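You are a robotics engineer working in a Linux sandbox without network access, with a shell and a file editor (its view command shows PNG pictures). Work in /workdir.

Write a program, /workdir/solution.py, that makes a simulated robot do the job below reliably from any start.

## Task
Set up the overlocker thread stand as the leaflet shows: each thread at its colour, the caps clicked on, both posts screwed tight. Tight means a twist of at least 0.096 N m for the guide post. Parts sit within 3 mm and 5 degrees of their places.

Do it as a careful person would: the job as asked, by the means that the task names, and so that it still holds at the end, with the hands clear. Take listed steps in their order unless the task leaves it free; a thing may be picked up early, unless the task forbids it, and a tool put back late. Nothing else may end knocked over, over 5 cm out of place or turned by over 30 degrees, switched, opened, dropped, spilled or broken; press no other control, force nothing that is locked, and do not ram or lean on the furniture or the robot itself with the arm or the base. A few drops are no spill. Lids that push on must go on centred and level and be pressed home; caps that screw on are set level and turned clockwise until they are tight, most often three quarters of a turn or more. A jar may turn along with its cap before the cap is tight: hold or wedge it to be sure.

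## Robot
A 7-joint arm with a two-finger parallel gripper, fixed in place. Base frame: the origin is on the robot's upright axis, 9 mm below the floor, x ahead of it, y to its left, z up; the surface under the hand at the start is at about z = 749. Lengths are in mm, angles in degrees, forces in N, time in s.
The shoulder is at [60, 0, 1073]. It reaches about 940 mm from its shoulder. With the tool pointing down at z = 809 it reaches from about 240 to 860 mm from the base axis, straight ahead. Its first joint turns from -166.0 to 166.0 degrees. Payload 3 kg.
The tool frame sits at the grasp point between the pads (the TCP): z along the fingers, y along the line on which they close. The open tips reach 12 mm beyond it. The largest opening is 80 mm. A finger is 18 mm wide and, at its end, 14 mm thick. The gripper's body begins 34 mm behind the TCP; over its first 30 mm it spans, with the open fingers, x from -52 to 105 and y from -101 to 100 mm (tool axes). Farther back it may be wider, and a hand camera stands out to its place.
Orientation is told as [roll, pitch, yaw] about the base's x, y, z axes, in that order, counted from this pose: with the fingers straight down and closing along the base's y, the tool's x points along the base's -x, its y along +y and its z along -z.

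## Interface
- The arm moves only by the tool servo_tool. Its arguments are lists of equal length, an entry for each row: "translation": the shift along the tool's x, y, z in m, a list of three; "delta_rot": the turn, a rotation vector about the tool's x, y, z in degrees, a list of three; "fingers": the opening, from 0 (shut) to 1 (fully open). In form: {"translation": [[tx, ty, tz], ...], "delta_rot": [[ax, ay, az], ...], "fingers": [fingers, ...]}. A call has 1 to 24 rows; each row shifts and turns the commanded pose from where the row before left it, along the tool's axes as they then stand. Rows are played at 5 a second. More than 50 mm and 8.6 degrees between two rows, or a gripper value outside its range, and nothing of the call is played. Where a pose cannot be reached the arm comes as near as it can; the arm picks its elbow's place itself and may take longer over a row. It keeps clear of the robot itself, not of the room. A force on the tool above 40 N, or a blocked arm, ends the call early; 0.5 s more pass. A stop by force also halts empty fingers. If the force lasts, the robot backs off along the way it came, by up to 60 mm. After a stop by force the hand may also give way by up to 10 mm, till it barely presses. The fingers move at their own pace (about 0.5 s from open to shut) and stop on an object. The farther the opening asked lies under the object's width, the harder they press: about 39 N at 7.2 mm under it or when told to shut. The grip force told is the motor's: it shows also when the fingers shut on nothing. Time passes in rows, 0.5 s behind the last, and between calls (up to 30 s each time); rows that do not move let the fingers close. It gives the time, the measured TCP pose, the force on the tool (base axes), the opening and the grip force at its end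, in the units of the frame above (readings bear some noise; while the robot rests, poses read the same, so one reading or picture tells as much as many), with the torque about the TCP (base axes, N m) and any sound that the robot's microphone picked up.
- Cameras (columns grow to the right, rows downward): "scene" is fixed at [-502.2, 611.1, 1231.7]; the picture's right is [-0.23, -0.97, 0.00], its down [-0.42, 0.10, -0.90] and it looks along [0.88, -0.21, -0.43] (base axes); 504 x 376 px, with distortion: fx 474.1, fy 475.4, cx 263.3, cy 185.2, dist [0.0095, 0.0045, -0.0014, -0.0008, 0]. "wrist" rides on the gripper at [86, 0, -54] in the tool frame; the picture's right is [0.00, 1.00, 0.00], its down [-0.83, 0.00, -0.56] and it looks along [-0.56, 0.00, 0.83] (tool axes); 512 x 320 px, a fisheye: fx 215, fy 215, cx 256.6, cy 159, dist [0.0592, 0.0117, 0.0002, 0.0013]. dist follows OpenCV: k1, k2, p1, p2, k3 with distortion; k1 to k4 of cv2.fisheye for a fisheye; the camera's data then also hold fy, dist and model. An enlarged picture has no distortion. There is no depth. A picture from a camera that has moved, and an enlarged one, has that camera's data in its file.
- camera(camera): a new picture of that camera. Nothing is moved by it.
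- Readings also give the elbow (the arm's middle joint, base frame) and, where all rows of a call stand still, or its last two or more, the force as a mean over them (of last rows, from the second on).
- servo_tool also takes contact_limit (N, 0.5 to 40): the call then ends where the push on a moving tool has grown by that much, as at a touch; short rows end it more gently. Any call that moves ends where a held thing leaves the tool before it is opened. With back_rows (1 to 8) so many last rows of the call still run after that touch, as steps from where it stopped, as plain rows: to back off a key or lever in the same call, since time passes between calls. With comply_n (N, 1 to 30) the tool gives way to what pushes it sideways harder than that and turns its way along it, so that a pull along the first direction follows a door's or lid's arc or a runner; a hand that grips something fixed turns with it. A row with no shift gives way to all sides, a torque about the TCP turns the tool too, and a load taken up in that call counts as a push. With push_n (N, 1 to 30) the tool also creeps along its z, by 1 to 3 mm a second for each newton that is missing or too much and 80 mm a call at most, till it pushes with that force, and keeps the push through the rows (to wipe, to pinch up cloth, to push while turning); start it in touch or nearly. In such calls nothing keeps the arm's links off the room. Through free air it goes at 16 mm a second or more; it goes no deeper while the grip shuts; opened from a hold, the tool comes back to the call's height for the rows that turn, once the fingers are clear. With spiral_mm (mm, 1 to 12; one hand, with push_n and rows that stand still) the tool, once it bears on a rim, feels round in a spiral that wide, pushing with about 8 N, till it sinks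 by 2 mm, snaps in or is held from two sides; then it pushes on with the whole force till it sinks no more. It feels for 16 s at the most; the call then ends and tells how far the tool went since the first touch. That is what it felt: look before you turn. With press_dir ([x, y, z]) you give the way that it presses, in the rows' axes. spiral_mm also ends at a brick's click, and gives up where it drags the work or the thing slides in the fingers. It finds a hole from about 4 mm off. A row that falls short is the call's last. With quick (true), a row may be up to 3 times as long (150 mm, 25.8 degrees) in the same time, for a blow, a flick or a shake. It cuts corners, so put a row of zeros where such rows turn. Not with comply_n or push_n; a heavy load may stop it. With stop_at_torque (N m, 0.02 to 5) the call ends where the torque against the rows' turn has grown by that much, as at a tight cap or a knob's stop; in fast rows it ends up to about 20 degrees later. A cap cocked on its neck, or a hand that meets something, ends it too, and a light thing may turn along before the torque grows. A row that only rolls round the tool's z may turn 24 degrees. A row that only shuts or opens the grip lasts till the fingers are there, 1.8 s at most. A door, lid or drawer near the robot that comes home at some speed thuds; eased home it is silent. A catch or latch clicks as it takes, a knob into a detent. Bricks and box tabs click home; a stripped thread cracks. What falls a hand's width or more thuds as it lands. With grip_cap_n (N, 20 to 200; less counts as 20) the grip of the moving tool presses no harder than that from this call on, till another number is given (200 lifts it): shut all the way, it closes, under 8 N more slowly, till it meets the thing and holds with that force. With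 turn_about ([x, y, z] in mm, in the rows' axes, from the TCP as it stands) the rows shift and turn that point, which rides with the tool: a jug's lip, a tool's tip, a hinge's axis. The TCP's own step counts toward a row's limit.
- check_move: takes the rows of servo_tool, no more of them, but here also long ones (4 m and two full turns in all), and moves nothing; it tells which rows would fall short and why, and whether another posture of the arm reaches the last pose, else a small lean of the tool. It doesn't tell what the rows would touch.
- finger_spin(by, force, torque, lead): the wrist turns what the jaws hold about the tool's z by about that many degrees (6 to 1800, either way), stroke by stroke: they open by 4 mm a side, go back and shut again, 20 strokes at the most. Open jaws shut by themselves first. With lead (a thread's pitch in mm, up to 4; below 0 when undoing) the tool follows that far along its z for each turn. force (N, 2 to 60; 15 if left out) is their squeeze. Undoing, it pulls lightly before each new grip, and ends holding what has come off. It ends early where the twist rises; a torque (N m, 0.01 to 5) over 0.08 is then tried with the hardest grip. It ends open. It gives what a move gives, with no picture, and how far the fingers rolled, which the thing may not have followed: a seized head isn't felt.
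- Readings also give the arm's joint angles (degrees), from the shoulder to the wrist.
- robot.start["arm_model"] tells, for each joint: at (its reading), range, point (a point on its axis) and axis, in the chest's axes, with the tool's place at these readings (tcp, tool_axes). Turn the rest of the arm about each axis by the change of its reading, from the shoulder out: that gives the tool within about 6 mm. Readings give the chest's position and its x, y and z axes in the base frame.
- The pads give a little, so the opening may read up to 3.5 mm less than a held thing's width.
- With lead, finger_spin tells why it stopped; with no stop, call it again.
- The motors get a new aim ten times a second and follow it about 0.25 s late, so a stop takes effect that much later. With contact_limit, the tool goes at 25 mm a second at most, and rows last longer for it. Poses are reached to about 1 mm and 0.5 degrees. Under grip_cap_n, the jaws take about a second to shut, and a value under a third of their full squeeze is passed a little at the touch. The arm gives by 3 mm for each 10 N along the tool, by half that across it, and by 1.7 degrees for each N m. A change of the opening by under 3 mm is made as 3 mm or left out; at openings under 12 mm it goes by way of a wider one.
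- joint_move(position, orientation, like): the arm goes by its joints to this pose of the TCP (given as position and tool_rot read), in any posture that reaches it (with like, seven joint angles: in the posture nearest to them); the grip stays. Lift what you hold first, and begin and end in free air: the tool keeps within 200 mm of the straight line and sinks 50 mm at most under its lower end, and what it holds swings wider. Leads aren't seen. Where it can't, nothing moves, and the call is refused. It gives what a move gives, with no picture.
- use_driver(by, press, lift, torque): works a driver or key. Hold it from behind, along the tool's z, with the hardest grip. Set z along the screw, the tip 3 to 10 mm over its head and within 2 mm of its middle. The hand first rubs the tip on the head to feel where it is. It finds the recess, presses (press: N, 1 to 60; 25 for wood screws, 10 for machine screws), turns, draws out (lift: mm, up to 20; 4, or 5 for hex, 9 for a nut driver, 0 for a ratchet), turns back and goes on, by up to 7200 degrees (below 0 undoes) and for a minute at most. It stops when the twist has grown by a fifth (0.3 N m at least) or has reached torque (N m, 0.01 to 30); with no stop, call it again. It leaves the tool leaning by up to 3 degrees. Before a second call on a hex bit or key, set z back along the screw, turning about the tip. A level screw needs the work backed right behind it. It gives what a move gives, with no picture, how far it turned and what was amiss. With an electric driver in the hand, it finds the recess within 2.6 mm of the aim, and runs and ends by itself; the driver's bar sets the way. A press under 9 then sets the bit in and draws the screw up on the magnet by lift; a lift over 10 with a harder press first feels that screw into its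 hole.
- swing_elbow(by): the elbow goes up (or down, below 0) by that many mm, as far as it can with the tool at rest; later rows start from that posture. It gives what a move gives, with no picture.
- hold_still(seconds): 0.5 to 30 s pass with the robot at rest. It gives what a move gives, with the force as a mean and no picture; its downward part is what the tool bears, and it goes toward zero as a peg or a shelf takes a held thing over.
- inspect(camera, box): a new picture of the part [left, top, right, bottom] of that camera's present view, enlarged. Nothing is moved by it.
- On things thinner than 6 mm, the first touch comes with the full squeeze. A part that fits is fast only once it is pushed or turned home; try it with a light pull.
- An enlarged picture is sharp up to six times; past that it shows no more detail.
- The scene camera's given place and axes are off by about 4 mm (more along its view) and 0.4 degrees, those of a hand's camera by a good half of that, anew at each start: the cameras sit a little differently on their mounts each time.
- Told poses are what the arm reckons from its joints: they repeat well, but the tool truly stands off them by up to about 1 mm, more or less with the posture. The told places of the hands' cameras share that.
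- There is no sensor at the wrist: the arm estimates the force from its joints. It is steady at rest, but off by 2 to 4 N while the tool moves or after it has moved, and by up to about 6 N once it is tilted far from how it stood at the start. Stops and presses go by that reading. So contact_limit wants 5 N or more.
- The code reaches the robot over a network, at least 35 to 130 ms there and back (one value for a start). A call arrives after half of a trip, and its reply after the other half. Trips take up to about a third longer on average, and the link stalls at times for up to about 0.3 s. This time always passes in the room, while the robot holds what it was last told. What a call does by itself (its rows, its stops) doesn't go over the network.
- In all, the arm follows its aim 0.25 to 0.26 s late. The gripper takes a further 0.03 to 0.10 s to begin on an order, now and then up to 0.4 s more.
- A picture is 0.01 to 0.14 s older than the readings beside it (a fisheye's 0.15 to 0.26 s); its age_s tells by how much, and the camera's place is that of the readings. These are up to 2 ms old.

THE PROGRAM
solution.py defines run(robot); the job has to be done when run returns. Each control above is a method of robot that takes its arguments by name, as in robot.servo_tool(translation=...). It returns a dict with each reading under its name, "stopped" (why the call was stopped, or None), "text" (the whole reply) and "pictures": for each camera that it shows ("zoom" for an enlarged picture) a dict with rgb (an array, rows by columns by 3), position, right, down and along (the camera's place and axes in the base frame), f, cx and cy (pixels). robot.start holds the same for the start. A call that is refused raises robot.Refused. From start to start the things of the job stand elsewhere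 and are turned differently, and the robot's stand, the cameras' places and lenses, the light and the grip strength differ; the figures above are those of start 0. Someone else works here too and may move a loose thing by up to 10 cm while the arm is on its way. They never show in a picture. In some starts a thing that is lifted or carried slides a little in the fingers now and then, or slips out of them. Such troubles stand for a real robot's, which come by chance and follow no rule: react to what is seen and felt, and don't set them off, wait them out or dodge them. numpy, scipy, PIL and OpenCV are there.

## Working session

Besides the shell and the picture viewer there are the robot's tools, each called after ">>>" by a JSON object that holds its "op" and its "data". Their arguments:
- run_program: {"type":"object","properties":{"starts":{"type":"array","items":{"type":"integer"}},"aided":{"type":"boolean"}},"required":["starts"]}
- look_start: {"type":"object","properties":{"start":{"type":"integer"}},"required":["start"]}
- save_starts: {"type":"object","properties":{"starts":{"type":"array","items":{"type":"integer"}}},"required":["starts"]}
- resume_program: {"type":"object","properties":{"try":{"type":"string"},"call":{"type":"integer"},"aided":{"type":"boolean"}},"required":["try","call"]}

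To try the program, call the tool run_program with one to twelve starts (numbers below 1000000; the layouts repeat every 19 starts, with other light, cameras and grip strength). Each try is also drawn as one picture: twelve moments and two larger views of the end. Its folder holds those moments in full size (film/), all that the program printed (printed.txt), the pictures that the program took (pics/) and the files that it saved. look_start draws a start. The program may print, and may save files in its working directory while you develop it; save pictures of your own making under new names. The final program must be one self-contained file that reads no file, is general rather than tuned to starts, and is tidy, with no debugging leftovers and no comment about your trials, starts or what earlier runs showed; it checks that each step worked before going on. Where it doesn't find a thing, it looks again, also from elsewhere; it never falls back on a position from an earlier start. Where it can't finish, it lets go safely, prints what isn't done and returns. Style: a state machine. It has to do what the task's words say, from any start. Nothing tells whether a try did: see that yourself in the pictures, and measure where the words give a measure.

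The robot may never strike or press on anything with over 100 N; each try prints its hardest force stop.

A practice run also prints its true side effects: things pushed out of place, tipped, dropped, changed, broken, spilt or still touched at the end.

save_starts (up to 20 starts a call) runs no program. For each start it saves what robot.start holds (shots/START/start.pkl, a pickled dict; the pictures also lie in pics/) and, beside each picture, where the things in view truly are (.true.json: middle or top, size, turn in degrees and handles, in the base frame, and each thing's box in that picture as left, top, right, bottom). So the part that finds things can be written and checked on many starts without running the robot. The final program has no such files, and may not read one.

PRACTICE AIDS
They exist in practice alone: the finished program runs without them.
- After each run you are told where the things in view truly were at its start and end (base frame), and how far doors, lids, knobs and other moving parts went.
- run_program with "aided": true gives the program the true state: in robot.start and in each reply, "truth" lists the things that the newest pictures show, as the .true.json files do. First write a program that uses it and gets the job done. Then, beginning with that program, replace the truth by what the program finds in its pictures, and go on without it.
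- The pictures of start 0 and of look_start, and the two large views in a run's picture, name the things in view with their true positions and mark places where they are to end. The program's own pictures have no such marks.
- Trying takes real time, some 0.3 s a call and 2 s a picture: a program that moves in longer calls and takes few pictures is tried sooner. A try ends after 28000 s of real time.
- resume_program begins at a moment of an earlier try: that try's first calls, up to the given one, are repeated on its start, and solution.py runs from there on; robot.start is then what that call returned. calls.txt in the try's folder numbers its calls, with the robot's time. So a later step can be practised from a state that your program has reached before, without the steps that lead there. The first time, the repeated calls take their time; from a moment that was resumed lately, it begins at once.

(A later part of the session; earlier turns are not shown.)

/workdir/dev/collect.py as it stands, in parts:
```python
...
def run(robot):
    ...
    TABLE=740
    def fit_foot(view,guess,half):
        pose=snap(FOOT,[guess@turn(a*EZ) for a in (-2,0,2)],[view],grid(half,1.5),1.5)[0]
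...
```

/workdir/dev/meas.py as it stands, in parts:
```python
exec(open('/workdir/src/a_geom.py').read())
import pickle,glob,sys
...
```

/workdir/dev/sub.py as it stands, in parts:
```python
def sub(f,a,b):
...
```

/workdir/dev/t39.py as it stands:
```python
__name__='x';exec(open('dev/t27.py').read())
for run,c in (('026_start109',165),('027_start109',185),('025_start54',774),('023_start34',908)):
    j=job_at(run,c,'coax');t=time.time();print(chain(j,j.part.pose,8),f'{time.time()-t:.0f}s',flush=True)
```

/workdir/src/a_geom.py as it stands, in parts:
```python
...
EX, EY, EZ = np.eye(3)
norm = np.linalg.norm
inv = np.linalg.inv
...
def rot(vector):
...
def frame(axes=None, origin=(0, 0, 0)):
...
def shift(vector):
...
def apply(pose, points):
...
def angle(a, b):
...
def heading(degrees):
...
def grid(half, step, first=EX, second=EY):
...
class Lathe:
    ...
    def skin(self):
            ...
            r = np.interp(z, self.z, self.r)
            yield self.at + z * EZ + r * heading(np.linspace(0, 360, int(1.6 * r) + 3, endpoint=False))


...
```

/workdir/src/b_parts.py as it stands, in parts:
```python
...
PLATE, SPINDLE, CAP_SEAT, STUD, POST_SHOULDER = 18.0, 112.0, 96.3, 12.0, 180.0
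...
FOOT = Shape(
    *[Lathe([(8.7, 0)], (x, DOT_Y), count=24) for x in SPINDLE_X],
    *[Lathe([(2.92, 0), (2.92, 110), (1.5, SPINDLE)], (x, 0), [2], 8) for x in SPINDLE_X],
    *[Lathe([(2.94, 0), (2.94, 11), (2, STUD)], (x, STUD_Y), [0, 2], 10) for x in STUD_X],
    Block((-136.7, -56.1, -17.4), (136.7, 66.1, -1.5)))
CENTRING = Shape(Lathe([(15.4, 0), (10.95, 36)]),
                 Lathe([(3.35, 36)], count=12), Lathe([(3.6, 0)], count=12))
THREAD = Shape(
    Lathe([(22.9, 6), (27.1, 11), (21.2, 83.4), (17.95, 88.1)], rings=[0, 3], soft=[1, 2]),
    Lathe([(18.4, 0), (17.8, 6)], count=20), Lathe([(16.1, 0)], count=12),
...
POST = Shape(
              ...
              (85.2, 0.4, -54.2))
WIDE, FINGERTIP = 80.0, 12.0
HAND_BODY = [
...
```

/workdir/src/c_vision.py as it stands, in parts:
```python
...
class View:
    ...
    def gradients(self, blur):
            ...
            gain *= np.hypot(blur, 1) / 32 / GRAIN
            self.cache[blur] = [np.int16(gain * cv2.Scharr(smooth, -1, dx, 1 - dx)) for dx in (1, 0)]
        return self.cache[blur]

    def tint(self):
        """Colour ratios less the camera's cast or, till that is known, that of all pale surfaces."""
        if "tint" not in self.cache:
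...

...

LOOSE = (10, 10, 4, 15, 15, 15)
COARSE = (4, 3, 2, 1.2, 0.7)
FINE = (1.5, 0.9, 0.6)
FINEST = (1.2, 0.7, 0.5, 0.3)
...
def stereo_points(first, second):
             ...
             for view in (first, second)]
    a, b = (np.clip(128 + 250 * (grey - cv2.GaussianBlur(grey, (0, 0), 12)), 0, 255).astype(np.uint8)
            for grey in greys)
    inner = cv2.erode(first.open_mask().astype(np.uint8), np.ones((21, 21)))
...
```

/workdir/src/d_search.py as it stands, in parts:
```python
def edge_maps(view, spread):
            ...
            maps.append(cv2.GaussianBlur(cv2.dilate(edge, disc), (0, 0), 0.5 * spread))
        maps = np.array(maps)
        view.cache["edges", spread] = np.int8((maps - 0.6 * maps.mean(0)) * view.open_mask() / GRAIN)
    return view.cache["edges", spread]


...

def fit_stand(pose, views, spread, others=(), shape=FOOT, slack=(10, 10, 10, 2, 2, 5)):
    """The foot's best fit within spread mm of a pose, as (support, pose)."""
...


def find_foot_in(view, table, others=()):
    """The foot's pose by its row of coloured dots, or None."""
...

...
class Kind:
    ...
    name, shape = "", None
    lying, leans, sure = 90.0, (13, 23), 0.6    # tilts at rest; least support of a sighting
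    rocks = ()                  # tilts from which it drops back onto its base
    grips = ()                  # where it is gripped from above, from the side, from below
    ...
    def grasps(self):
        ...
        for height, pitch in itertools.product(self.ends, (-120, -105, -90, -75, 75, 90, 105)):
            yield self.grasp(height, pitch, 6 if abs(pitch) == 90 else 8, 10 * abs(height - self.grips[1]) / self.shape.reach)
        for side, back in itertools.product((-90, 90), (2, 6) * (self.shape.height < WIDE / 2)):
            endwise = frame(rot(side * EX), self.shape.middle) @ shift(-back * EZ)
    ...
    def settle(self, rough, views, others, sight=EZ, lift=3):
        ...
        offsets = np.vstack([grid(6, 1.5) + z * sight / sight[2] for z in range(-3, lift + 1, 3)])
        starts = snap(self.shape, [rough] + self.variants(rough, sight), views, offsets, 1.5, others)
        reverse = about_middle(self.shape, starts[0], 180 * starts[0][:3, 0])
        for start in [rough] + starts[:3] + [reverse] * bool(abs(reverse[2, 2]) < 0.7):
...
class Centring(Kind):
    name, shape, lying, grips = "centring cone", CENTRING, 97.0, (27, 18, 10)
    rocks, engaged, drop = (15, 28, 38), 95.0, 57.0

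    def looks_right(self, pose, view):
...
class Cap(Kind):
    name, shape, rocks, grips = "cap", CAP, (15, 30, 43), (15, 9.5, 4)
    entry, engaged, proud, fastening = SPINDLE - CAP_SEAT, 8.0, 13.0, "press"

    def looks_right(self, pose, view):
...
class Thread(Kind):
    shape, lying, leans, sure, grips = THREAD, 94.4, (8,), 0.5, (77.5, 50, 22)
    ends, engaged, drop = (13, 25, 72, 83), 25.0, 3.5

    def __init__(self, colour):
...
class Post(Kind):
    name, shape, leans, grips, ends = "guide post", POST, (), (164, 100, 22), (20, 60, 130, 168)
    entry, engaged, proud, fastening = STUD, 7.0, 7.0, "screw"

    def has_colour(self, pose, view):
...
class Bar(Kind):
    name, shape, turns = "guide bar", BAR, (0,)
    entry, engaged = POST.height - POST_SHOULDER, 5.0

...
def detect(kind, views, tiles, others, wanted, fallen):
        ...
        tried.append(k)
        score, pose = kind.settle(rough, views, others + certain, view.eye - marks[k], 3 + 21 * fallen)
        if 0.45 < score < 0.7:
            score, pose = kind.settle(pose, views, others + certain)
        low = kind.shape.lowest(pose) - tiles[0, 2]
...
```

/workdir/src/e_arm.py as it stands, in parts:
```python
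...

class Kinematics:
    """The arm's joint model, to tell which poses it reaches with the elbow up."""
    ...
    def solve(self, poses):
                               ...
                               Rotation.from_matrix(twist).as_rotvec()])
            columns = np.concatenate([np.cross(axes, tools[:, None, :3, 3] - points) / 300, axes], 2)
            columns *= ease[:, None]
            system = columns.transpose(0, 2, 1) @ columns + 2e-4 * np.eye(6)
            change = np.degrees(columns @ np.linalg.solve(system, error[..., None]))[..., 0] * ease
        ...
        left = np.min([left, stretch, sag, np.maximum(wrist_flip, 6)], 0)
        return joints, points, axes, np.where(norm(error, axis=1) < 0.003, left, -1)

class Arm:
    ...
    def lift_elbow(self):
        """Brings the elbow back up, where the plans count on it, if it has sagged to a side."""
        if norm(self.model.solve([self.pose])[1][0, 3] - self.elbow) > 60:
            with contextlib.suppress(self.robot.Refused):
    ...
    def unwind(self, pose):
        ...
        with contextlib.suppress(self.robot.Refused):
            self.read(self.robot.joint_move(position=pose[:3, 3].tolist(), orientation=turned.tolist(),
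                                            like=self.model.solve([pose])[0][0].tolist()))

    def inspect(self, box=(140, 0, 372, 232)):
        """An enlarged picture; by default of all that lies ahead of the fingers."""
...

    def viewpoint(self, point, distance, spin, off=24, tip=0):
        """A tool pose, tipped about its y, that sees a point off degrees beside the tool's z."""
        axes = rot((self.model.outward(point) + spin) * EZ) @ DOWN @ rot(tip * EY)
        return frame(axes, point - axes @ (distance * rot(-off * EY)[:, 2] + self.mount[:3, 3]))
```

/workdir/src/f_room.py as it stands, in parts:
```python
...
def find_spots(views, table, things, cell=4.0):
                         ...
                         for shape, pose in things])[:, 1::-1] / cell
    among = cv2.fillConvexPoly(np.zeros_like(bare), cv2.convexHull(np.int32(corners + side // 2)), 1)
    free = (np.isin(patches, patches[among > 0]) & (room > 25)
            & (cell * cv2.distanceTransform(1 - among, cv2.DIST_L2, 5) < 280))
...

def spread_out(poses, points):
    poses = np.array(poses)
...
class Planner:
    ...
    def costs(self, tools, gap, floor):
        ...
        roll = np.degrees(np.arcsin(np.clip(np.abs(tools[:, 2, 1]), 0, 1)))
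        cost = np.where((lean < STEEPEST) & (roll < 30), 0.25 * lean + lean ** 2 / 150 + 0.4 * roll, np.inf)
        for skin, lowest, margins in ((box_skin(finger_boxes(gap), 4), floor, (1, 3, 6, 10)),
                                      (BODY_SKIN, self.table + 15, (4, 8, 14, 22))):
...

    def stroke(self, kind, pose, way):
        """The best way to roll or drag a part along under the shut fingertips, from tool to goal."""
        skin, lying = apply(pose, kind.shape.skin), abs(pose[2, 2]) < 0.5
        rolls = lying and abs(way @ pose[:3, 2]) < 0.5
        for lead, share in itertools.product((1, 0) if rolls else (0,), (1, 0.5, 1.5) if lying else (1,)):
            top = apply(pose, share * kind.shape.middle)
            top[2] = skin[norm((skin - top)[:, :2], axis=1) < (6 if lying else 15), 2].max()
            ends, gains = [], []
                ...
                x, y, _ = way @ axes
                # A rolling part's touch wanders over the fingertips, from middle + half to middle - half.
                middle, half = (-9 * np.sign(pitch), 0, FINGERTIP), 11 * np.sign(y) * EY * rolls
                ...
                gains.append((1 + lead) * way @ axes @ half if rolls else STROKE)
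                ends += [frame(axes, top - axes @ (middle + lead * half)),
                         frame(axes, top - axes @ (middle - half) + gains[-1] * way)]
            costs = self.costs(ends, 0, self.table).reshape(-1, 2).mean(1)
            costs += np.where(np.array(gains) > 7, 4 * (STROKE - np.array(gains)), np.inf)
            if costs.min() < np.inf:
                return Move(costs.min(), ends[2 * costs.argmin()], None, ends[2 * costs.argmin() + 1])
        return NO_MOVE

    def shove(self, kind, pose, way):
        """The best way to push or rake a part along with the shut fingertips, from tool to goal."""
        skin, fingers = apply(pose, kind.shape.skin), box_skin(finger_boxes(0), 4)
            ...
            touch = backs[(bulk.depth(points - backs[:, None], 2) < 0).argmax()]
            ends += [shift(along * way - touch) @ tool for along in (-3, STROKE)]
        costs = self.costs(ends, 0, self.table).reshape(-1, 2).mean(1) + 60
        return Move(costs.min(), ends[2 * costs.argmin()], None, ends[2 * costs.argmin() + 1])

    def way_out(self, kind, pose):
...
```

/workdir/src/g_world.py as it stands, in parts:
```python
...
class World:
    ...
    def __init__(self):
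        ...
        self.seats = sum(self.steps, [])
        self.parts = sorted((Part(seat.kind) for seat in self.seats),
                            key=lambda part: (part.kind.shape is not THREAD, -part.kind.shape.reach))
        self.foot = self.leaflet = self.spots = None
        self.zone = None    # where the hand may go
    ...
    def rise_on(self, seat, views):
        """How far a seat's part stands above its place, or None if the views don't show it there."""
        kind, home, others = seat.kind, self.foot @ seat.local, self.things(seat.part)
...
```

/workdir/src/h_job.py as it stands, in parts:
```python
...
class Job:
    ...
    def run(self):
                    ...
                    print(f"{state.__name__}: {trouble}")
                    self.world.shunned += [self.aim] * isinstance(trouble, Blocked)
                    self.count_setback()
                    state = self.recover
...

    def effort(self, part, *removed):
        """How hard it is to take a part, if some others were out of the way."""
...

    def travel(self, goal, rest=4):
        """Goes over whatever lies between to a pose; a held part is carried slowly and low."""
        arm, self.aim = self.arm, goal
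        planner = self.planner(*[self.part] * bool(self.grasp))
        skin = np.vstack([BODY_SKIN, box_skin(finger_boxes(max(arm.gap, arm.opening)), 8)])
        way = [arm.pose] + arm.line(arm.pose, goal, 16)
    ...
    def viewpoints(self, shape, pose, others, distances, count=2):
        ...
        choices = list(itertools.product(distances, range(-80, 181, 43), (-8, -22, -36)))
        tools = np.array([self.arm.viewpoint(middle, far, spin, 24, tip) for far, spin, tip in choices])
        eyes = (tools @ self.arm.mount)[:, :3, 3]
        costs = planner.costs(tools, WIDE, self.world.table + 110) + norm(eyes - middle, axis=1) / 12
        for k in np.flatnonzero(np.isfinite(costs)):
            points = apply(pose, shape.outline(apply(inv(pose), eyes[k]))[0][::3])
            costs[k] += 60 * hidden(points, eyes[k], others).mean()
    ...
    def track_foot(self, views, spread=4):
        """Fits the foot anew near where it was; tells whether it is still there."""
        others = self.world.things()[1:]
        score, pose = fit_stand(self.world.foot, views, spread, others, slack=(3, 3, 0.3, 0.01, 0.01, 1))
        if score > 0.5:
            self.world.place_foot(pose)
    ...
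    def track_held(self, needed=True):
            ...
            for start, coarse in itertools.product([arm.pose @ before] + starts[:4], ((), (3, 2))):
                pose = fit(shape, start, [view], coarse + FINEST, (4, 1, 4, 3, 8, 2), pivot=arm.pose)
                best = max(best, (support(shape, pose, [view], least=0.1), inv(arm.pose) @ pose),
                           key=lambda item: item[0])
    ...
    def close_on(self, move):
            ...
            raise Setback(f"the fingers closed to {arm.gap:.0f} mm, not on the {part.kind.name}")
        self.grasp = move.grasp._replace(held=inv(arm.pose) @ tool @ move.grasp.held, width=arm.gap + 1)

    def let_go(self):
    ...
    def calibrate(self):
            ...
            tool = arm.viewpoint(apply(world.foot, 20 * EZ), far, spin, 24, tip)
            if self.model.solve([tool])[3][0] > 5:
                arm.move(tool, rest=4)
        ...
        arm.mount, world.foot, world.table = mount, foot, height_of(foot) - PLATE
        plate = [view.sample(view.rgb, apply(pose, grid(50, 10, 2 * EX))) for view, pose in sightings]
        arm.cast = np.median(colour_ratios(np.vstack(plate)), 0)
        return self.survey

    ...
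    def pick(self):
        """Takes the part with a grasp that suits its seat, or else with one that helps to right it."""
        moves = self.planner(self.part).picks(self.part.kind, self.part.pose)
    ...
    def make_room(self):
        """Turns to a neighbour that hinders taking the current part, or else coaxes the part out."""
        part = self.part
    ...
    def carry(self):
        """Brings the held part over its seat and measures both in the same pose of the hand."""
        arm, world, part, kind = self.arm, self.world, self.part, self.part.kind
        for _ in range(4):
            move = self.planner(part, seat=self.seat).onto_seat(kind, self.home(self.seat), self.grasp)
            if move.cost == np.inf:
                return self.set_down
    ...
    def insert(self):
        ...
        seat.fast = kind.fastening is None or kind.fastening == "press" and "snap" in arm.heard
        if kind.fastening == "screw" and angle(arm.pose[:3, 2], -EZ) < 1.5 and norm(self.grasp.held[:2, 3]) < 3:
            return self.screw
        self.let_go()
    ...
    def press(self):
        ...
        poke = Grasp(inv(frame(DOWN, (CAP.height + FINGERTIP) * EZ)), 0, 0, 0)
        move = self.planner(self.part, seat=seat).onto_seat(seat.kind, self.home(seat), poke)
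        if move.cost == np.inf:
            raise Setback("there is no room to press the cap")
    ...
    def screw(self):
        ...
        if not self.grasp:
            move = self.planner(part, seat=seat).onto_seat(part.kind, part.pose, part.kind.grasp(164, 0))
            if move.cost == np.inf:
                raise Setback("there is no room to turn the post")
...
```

View /tmp/a.png

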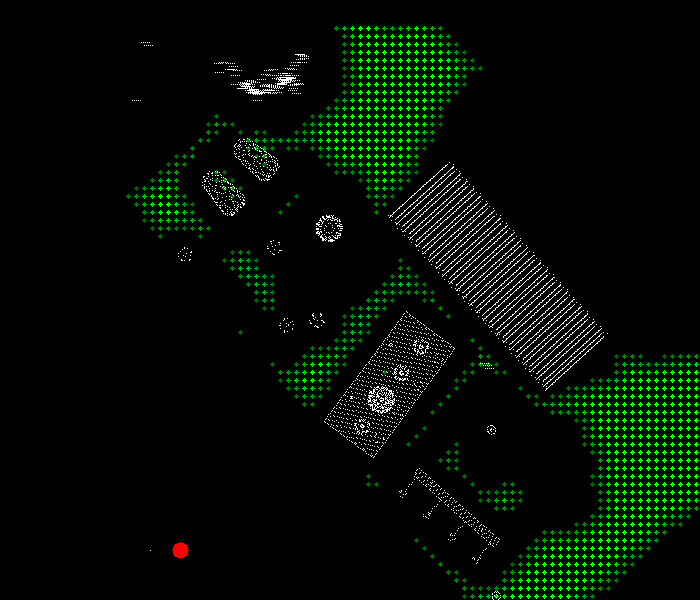

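```bash
cd /workdir && python3 - <<'E'
exec(open('dev/sub.py').read())
sub('d_search.py','''    shape, lying, leans, sure, grips = THREAD, 94.4, (8,), 0.5, (77.5, 50, 22)
    ends, engaged, drop = (13, 25, 72, 83), 25.0, 3.5
''','''    shape, sure = THREAD, 0.5
    lying, leans, rocks = 94.4, (8,), (10,)
    grips, ends = (77.5, 50, 22), (13, 25, 72, 83)
    engaged, drop = 25.0, 3.5
''')
sub('d_search.py','''    name, shape, lying, grips = "centring cone", CENTRING, 97.0, (27, 18, 10)
    rocks, engaged, drop = (15, 28, 38), 95.0, 57.0
''','''    name, shape = "centring cone", CENTRING
    lying, rocks = 97.0, (15, 28, 38)
    grips = (27, 18, 10)
    engaged, drop = 95.0, 57.0
''')
sub('d_search.py','''    name, shape, rocks, grips = "cap", CAP, (15, 30, 43), (15, 9.5, 4)
    entry, engaged, proud, fastening = SPINDLE - CAP_SEAT, 8.0, 13.0, "press"
''','''    name, shape = "cap", CAP
    rocks = (15, 30, 43)
    grips = (15, 9.5, 4)
    entry, engaged, proud = SPINDLE - CAP_SEAT, 8.0, 13.0
    fastening = "press"
''')
sub('d_search.py','''    name, shape, leans, grips, ends = "guide post", POST, (), (164, 100, 22), (20, 60, 130, 168)
    entry, engaged, proud, fastening = STUD, 7.0, 7.0, "screw"
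''','''    name, shape = "guide post", POST
    leans = ()
    grips, ends = (164, 100, 22), (20, 60, 130, 168)
    entry, engaged, proud = STUD, 7.0, 7.0
    fastening = "screw"
''')
sub('d_search.py','''    name, shape, turns = "guide bar", BAR, (0,)
''','''    name, shape = "guide bar", BAR
    turns = (0,)
''')
sub('d_search.py','''    lying, leans, sure = 90.0, (13, 23), 0.6    # tilts at rest; least support of a sighting
''','''    sure = 0.6                  # the least support of a sighting
    lying = 90.0                # its tilt when it lies on its side
    leans = (13, 23)            # its tilts when it stands on the edge of a board
''')
sub('d_search.py','''            yield self.grasp(height, pitch, 6 if abs(pitch) == 90 else 8, 10 * abs(height - self.grips[1]) / self.shape.reach)
''','''            lever = abs(height - self.grips[1]) / self.shape.reach
            yield self.grasp(height, pitch, 6 if abs(pitch) == 90 else 8, 10 * lever)
''')
sub('a_geom.py','''            yield self.at + z * EZ + r * heading(np.linspace(0, 360, int(1.6 * r) + 3, endpoint=False))
''','''            around = np.linspace(0, 360, int(1.6 * r) + 3, endpoint=False)
            yield self.at + z * EZ + r * heading(around)
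''')
sub('c_vision.py','''            self.cache[blur] = [np.int16(gain * cv2.Scharr(smooth, -1, dx, 1 - dx)) for dx in (1, 0)]
''','''            self.cache[blur] = [np.int16(gain * cv2.Scharr(smooth, -1, dx, dy))
                                for dx, dy in ((1, 0), (0, 1))]
''')
sub('c_vision.py','that of all pale surfaces','that of pale surfaces')
sub('c_vision.py','''    a, b = (np.clip(128 + 250 * (grey - cv2.GaussianBlur(grey, (0, 0), 12)), 0, 255).astype(np.uint8)
''','''    a, b = (np.uint8(np.clip(128 + 250 * (grey - cv2.GaussianBlur(grey, (0, 0), 12)), 0, 255))
''')
sub('d_search.py','''        maps = np.array(maps)
        view.cache["edges", spread] = np.int8((maps - 0.6 * maps.mean(0)) * view.open_mask() / GRAIN)
''','''        maps = np.array(maps) - 0.6 * np.mean(maps, 0)
        view.cache["edges", spread] = np.int8(maps * view.open_mask() / GRAIN)
''')
sub('d_search.py','''        starts = snap(self.shape, [rough] + self.variants(rough, sight), views, offsets, 1.5, others)
''','''        starts = [rough] + self.variants(rough, sight)
        starts = snap(self.shape, starts, views, offsets, 1.5, others)
''')
sub('d_search.py','''        score, pose = kind.settle(rough, views, others + certain, view.eye - marks[k], 3 + 21 * fallen)
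''','''        score, pose = kind.settle(rough, views, others + certain, view.eye - marks[k],
                                  lift=24 if fallen else 3)
''')
sub('e_arm.py','''            columns = np.concatenate([np.cross(axes, tools[:, None, :3, 3] - points) / 300, axes], 2)
            columns *= ease[:, None]
''','''            levers = tools[:, None, :3, 3] - points
            columns = np.concatenate([np.cross(axes, levers) / 300, axes], 2) * ease[:, None]
''')
sub('e_arm.py','''            self.read(self.robot.joint_move(position=pose[:3, 3].tolist(), orientation=turned.tolist(),
                                            like=self.model.solve([pose])[0][0].tolist()))
''','''            self.read(self.robot.joint_move(
                position=pose[:3, 3].tolist(), orientation=turned.tolist(),
                like=self.model.solve([pose]).joints[0].tolist()))
''')
sub('e_arm.py','''class Kinematics:''','''Postures = collections.namedtuple("Postures", "joints places axes room")


class Kinematics:''')
sub('e_arm.py','return joints, points, axes, np.where(norm(error, axis=1) < 0.003, left, -1)','return Postures(joints, points, axes, np.where(norm(error, axis=1) < 0.003, left, -1))')
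sub('e_arm.py','solve([self.pose])[1][0, 3]','solve([self.pose]).places[0, 3]')
sub('h_job.py','solve([tool])[3][0]','solve([tool]).room[0]')
sub('f_room.py','''    among = cv2.fillConvexPoly(np.zeros_like(bare), cv2.convexHull(np.int32(corners + side // 2)), 1)
''','''    hull = cv2.convexHull(np.int32(corners + side // 2))
    among = cv2.fillConvexPoly(np.zeros_like(bare), hull, 1)
''')
sub('f_room.py','''        cost = np.where((lean < STEEPEST) & (roll < 30), 0.25 * lean + lean ** 2 / 150 + 0.4 * roll, np.inf)
''','''        cost = 0.25 * lean + lean ** 2 / 150 + 0.4 * roll
        cost[(lean >= STEEPEST) | (roll >= 30)] = np.inf
''')
sub('f_room.py','''def spread_out(poses''','''def spread_out(poses''')
sub('f_room.py','''    def stroke(self, kind, pose, way):
        """The best way to roll or drag a part along under the shut fingertips, from tool to goal."""
''','''    def best_sweep(self, ends, extra):
        """The cheapest way of the shut fingers from tool to goal, out of pairs of poses."""
        costs = self.costs(np.vstack(ends), 0, self.table).reshape(-1, 2).mean(1) + extra
        tool, goal = ends[costs.argmin()]
        return Move(costs.min(), tool, None, goal)

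    def stroke(self, kind, pose, way):
        """The best way to roll or drag a part along under the fingertips."""
''')
sub('f_room.py','''        for lead, share in itertools.product((1, 0) if rolls else (0,), (1, 0.5, 1.5) if lying else (1,)):
''','''        for lead, share in itertools.product((1, 0) if rolls else (0,),
                                             (1, 0.5, 1.5) if lying else (1,)):
''')
sub('f_room.py','''# A rolling part's touch wanders over the fingertips, from middle + half to middle - half.''','''# A rolling part touches the fingertips from middle + half to middle - half.''')
sub('f_room.py','''                ends += [frame(axes, top - axes @ (middle + lead * half)),
                         frame(axes, top - axes @ (middle - half) + gains[-1] * way)]
            costs = self.costs(ends, 0, self.table).reshape(-1, 2).mean(1)
            costs += np.where(np.array(gains) > 7, 4 * (STROKE - np.array(gains)), np.inf)
            if costs.min() < np.inf:
                return Move(costs.min(), ends[2 * costs.argmin()], None, ends[2 * costs.argmin() + 1])
''','''                ends.append([frame(axes, top - axes @ (middle + lead * half)),
                             frame(axes, top - axes @ (middle - half) + gains[-1] * way)])
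            gains = np.array(gains)
            move = self.best_sweep(ends, np.where(gains > 7, 4 * (STROKE - gains), np.inf))
            if move.cost < np.inf:
                return move
''')
sub('f_room.py','with the shut fingertips, from tool to goal."""','with the fingertips."""')
sub('f_room.py','''            ends += [shift(along * way - touch) @ tool for along in (-3, STROKE)]
        costs = self.costs(ends, 0, self.table).reshape(-1, 2).mean(1) + 60
        return Move(costs.min(), ends[2 * costs.argmin()], None, ends[2 * costs.argmin() + 1])
''','''            ends.append([shift(along * way - touch) @ tool for along in (-3, STROKE)])
        return self.best_sweep(ends, 60)
''')
sub('g_world.py','''        self.parts = sorted((Part(seat.kind) for seat in self.seats),
                            key=lambda part: (part.kind.shape is not THREAD, -part.kind.shape.reach))
''','''        kinds = sorted((seat.kind for seat in self.seats),
                       key=lambda kind: (kind.shape is not THREAD, -kind.shape.reach))
        self.parts = [Part(kind) for kind in kinds]     # those easiest to find come first
''')
sub('g_world.py',"or None if the views don't show it there","or None if it does not show there")
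sub('h_job.py','''        tools = np.array([self.arm.viewpoint(middle, far, spin, 24, tip) for far, spin, tip in choices])
''','''        tools = np.array([self.arm.viewpoint(middle, *choice) for choice in choices])
''')
sub('h_job.py','far, spin, 24, tip)','far, spin, tip)')
sub('e_arm.py','''    def viewpoint(self, point, distance, spin, off=24, tip=0):
        """A tool pose, tipped about its y, that sees a point off degrees beside the tool's z."""
''','''    def viewpoint(self, point, distance, spin, tip):
        """A tool pose, tipped about its y, whose camera sees a point ahead of the fingers."""
''')
sub('e_arm.py','rot(-off * EY)[:, 2]','SIGHT')
sub('b_parts.py','WIDE, FINGERTIP =','SIGHT = rot(-24 * EY) @ EZ      # a line of sight well clear of the fingers, in the tool\'s axes\nWIDE, FINGERTIP =')
sub('h_job.py','''        costs = planner.costs(tools, WIDE, self.world.table + 110) + norm(eyes - middle, axis=1) / 12
''','''        costs = planner.costs(tools, WIDE, self.world.table + 110)
        costs += norm(eyes - middle, axis=1) / 12
''')
sub('h_job.py','''        others = self.world.things()[1:]
        score, pose = fit_stand(self.world.foot, views, spread, others, slack=(3, 3, 0.3, 0.01, 0.01, 1))
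''','''        score, pose = fit_foot(self.world.foot, views, spread, self.world.things()[1:],
                               slack=(3, 3, 0.3, 0.01, 0.01, 1))
''')
sub('h_job.py','fit_stand(','fit_foot(')
s=open('src/d_search.py').read();a=s.index('def fit_stand');b=s.index('def find_foot_in')
sub('d_search.py',s[a:b],s[a:b].replace('fit_stand','fit_foot').replace(' shape=FOOT,','').replace('(shape,','(FOOT,'))
sub('d_search.py','fit_stand(','fit_foot(')
sub('h_job.py','''                pose = fit(shape, start, [view], coarse + FINEST, (4, 1, 4, 3, 8, 2), pivot=arm.pose)
''','''                pose = fit(shape, start, [view], coarse + FINEST, IN_FINGERS, pivot=arm.pose)
''')
sub('c_vision.py','''LOOSE = (10, 10, 4, 15, 15, 15)
''','''LOOSE = (10, 10, 4, 15, 15, 15)
IN_FINGERS = (4, 1, 4, 3, 8, 2)
''')
sub('h_job.py','''        self.grasp = move.grasp._replace(held=inv(arm.pose) @ tool @ move.grasp.held, width=arm.gap + 1)
''','''        held = inv(arm.pose) @ tool @ move.grasp.held
        self.grasp = move.grasp._replace(held=held, width=arm.gap + 1)
''')
sub('h_job.py','''        plate = [view.sample(view.rgb, apply(pose, grid(50, 10, 2 * EX))) for view, pose in sightings]
''','''        plate = [view.sample(view.rgb, apply(pose, grid(50, 10, 2 * EX)))
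                 for view, pose in sightings]
''')
sub('h_job.py','or else with one that helps to right it','or one that helps to right it')
sub('h_job.py','''Turns to a neighbour that hinders taking the current part, or else coaxes the part out.''','''Turns to a neighbour that hinders taking the current part, or coaxes the part out.''')
sub('h_job.py','''            move = self.planner(part, seat=self.seat).onto_seat(kind, self.home(self.seat), self.grasp)
''','''            move = self.onto_seat(self.grasp)
''')
sub('h_job.py','''        arm, world, part, kind = self.arm, self.world, self.part, self.part.kind
''','''        arm, world, kind = self.arm, self.world, self.part.kind
''')
sub('h_job.py','''        move = self.planner(self.part, seat=seat).onto_seat(seat.kind, self.home(seat), poke)
''','''        move = self.onto_seat(poke)
''')
sub('h_job.py','''            move = self.planner(part, seat=seat).onto_seat(part.kind, part.pose, part.kind.grasp(164, 0))
''','''            grasp = part.kind.grasp(part.kind.grips[0], 0)
            move = self.planner(part, seat=seat).onto_seat(part.kind, part.pose, grasp)
''')
sub('h_job.py','''    def travel(self, goal''','''    def onto_seat(self, grasp):
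        planner = self.planner(self.part, seat=self.seat)
        return planner.onto_seat(self.part.kind, self.home(self.seat), grasp)

    def travel(self, goal''')
sub('h_job.py','''        if kind.fastening == "screw" and angle(arm.pose[:3, 2], -EZ) < 1.5 and norm(self.grasp.held[:2, 3]) < 3:
''','''        in_line = angle(arm.pose[:3, 2], -EZ) < 1.5 and norm(self.grasp.held[:2, 3]) < 3
        if kind.fastening == "screw" and in_line:
''')
sub('h_job.py','''                    self.world.shunned += [self.aim] * isinstance(trouble, Blocked)
''','''                    if isinstance(trouble, Blocked):
                        self.world.shunned.append(self.aim)
''')
sub('h_job.py','''        planner = self.planner(*[self.part] * bool(self.grasp))
        skin''','''        planner = self.planner(self.held_part())
        skin''')
sub('h_job.py','self.planner(*[self.part] * bool(self.grasp))','self.planner(self.held_part())')
sub('h_job.py','''    def effort(self''','''    def held_part(self):
        return self.part if self.grasp else None

    def effort(self''')
E
sed -i 's/fit_stand/fit_foot/g' dev/t3[67].py; sh dev/build.sh; awk 'length>100{print FILENAME":"FNR": "length}' src/*.py; python3 dev/t43.py | head -5; python3 dev/t39.py | head -1; grep -n "\* bool\|\] \* (\|) \* (\|\* fallen" src/*.py
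```

```text
[412.75 669.74 774.79] 165
   -60 24 inf inf
   -60 32 inf inf
   -60 40 inf inf
-60 84.35510272311329
 270:135 270:89 ok 8s
src/a_geom.py:169:            points[:, axis] = low + (high - low) * (np.arange(count) + 0.5) / count
src/c_vision.py:68:        return values * inside.reshape(inside.shape + (1,) * (image.ndim - 2))
src/d_search.py:73:        return share ** 2 * view.f / norm(middle - view.eye) * (share > 0.25)
src/d_search.py:169:        for side, back in itertools.product((-90, 90), (2, 6) * (self.shape.height < WIDE / 2)):
src/d_search.py:181:        return [resting(self.shape, place, *tilt) for tilt in [(0, 0)] + over * fallen]
src/d_search.py:218:        for start in [rough] + starts[:3] + [reverse] * bool(abs(reverse[2, 2]) < 0.7):
src/d_search.py:322:        for height in (6, 13, 20) + (40, 60, 80, 100, 120, 140) * fallen:
src/d_search.py:334:               for score, pose in kind.guesses(view.without(others * fallen), tiles, fallen)]
src/d_search.py:345:        if len(tried) >= 12 + 4 * wanted + 16 * fallen or len(certain) >= wanted:
src/d_search.py:358:        if (score > kind.sure - 0.08 * fallen and -7 < low < (150 if fallen else 24)
src/e_arm.py:129:        lengths = np.ones(1) if count < 2 else np.array([0.5, *[1] * (count - 1), 0.5])
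src/f_room.py:14:    points = points[near[:, (near.sum(0) * (np.abs(np.abs(normals[:, 2]) - 0.5) < 0.1)).argmax()]]
src/h_job.py:340:            sightings += [(view, pose)] * (pose is not None)Traceback (most recent call last):
  File "/workdir/dev/t39.py", line 3, in <module>
    j=job_at(run,c,'coax');t=time.time();print(chain(j,j.part.pose,8),f'{time.time()-t:.0f}s',flush=True)
                                         ~~~~~^^^^^^^^^^^^^^^^^^^^^^^^^^^^^^^^^^^^^^^^^^^^^^^^^^^^^^^^^^^
BrokenPipeError: [Errno 32] Broken pipe
Exception ignored on flushing sys.stdout:
BrokenPipeError: [Errno 32] Broken pipe
```

```bash
cd /workdir && ls && wc -l src/*.py solution.py && grep -n "\] \* (\|\] \* [a-z]" src/*.py
```

```text
dev
mont.py
pics
runs
shots
solution.py
src
start0
   208 src/a_geom.py
    63 src/b_parts.py
   308 src/c_vision.py
   364 src/d_search.py
   199 src/e_arm.py
   299 src/f_room.py
   130 src/g_world.py
   614 src/h_job.py
  2185 solution.py
  4370 total
src/a_geom.py:105:    return (ticks[:, None, None] * first + ticks[:, None] * second).reshape(-1, 3)
src/a_geom.py:133:            yield self.at + self.r[i] * out + self.z[i] * EZ, out[:, [1, 0, 2]] * [-1, 1, 0]
src/a_geom.py:206:        rays = points[:, None] + self.RAY[:, None] * unit(eye - points)[:, None]
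src/c_vision.py:155:        miss = norm(local + nearest[:, None] * way - shape.middle, axis=1)
src/c_vision.py:159:            rays = local[near, None] + along[..., None] * way[near, None]
src/c_vision.py:178:    samples = (pixels[:, None] + offsets[:, None] * normals[:, None]).astype(np.float32)
src/c_vision.py:308:    return (first.eye + depth[:, None] * u)[good]
src/d_search.py:218:        for start in [rough] + starts[:3] + [reverse] * bool(abs(reverse[2, 2]) < 0.7):
src/d_search.py:221:                slides = np.arange(-0.2, 0.2, 0.01)[:, None] * self.shape.reach * pose[:3, 2]
src/e_arm.py:38:            link[:, :3, :3] = rot(change[:, None] * axis)
src/e_arm.py:76:            change = np.degrees(columns @ np.linalg.solve(system, error[..., None]))[..., 0] * ease
src/e_arm.py:117:                fingers=[self.opening / WIDE] * len(rows), **options))
src/e_arm.py:129:        lengths = np.ones(1) if count < 2 else np.array([0.5, *[1] * (count - 1), 0.5])
src/e_arm.py:136:        stopped = self.play(poses + [poses[-1]] * rest)
src/e_arm.py:154:        self.play([self.pose] * rows)
src/f_room.py:247:                             frame(axes, top - axes @ (middle - half) + gains[-1] * way)])
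src/f_room.py:258:        backs = np.arange(0, kind.shape.reach + 70, 2)[:, None] * way
src/h_job.py:340:            sightings += [(view, pose)] * (pose is not None)
```

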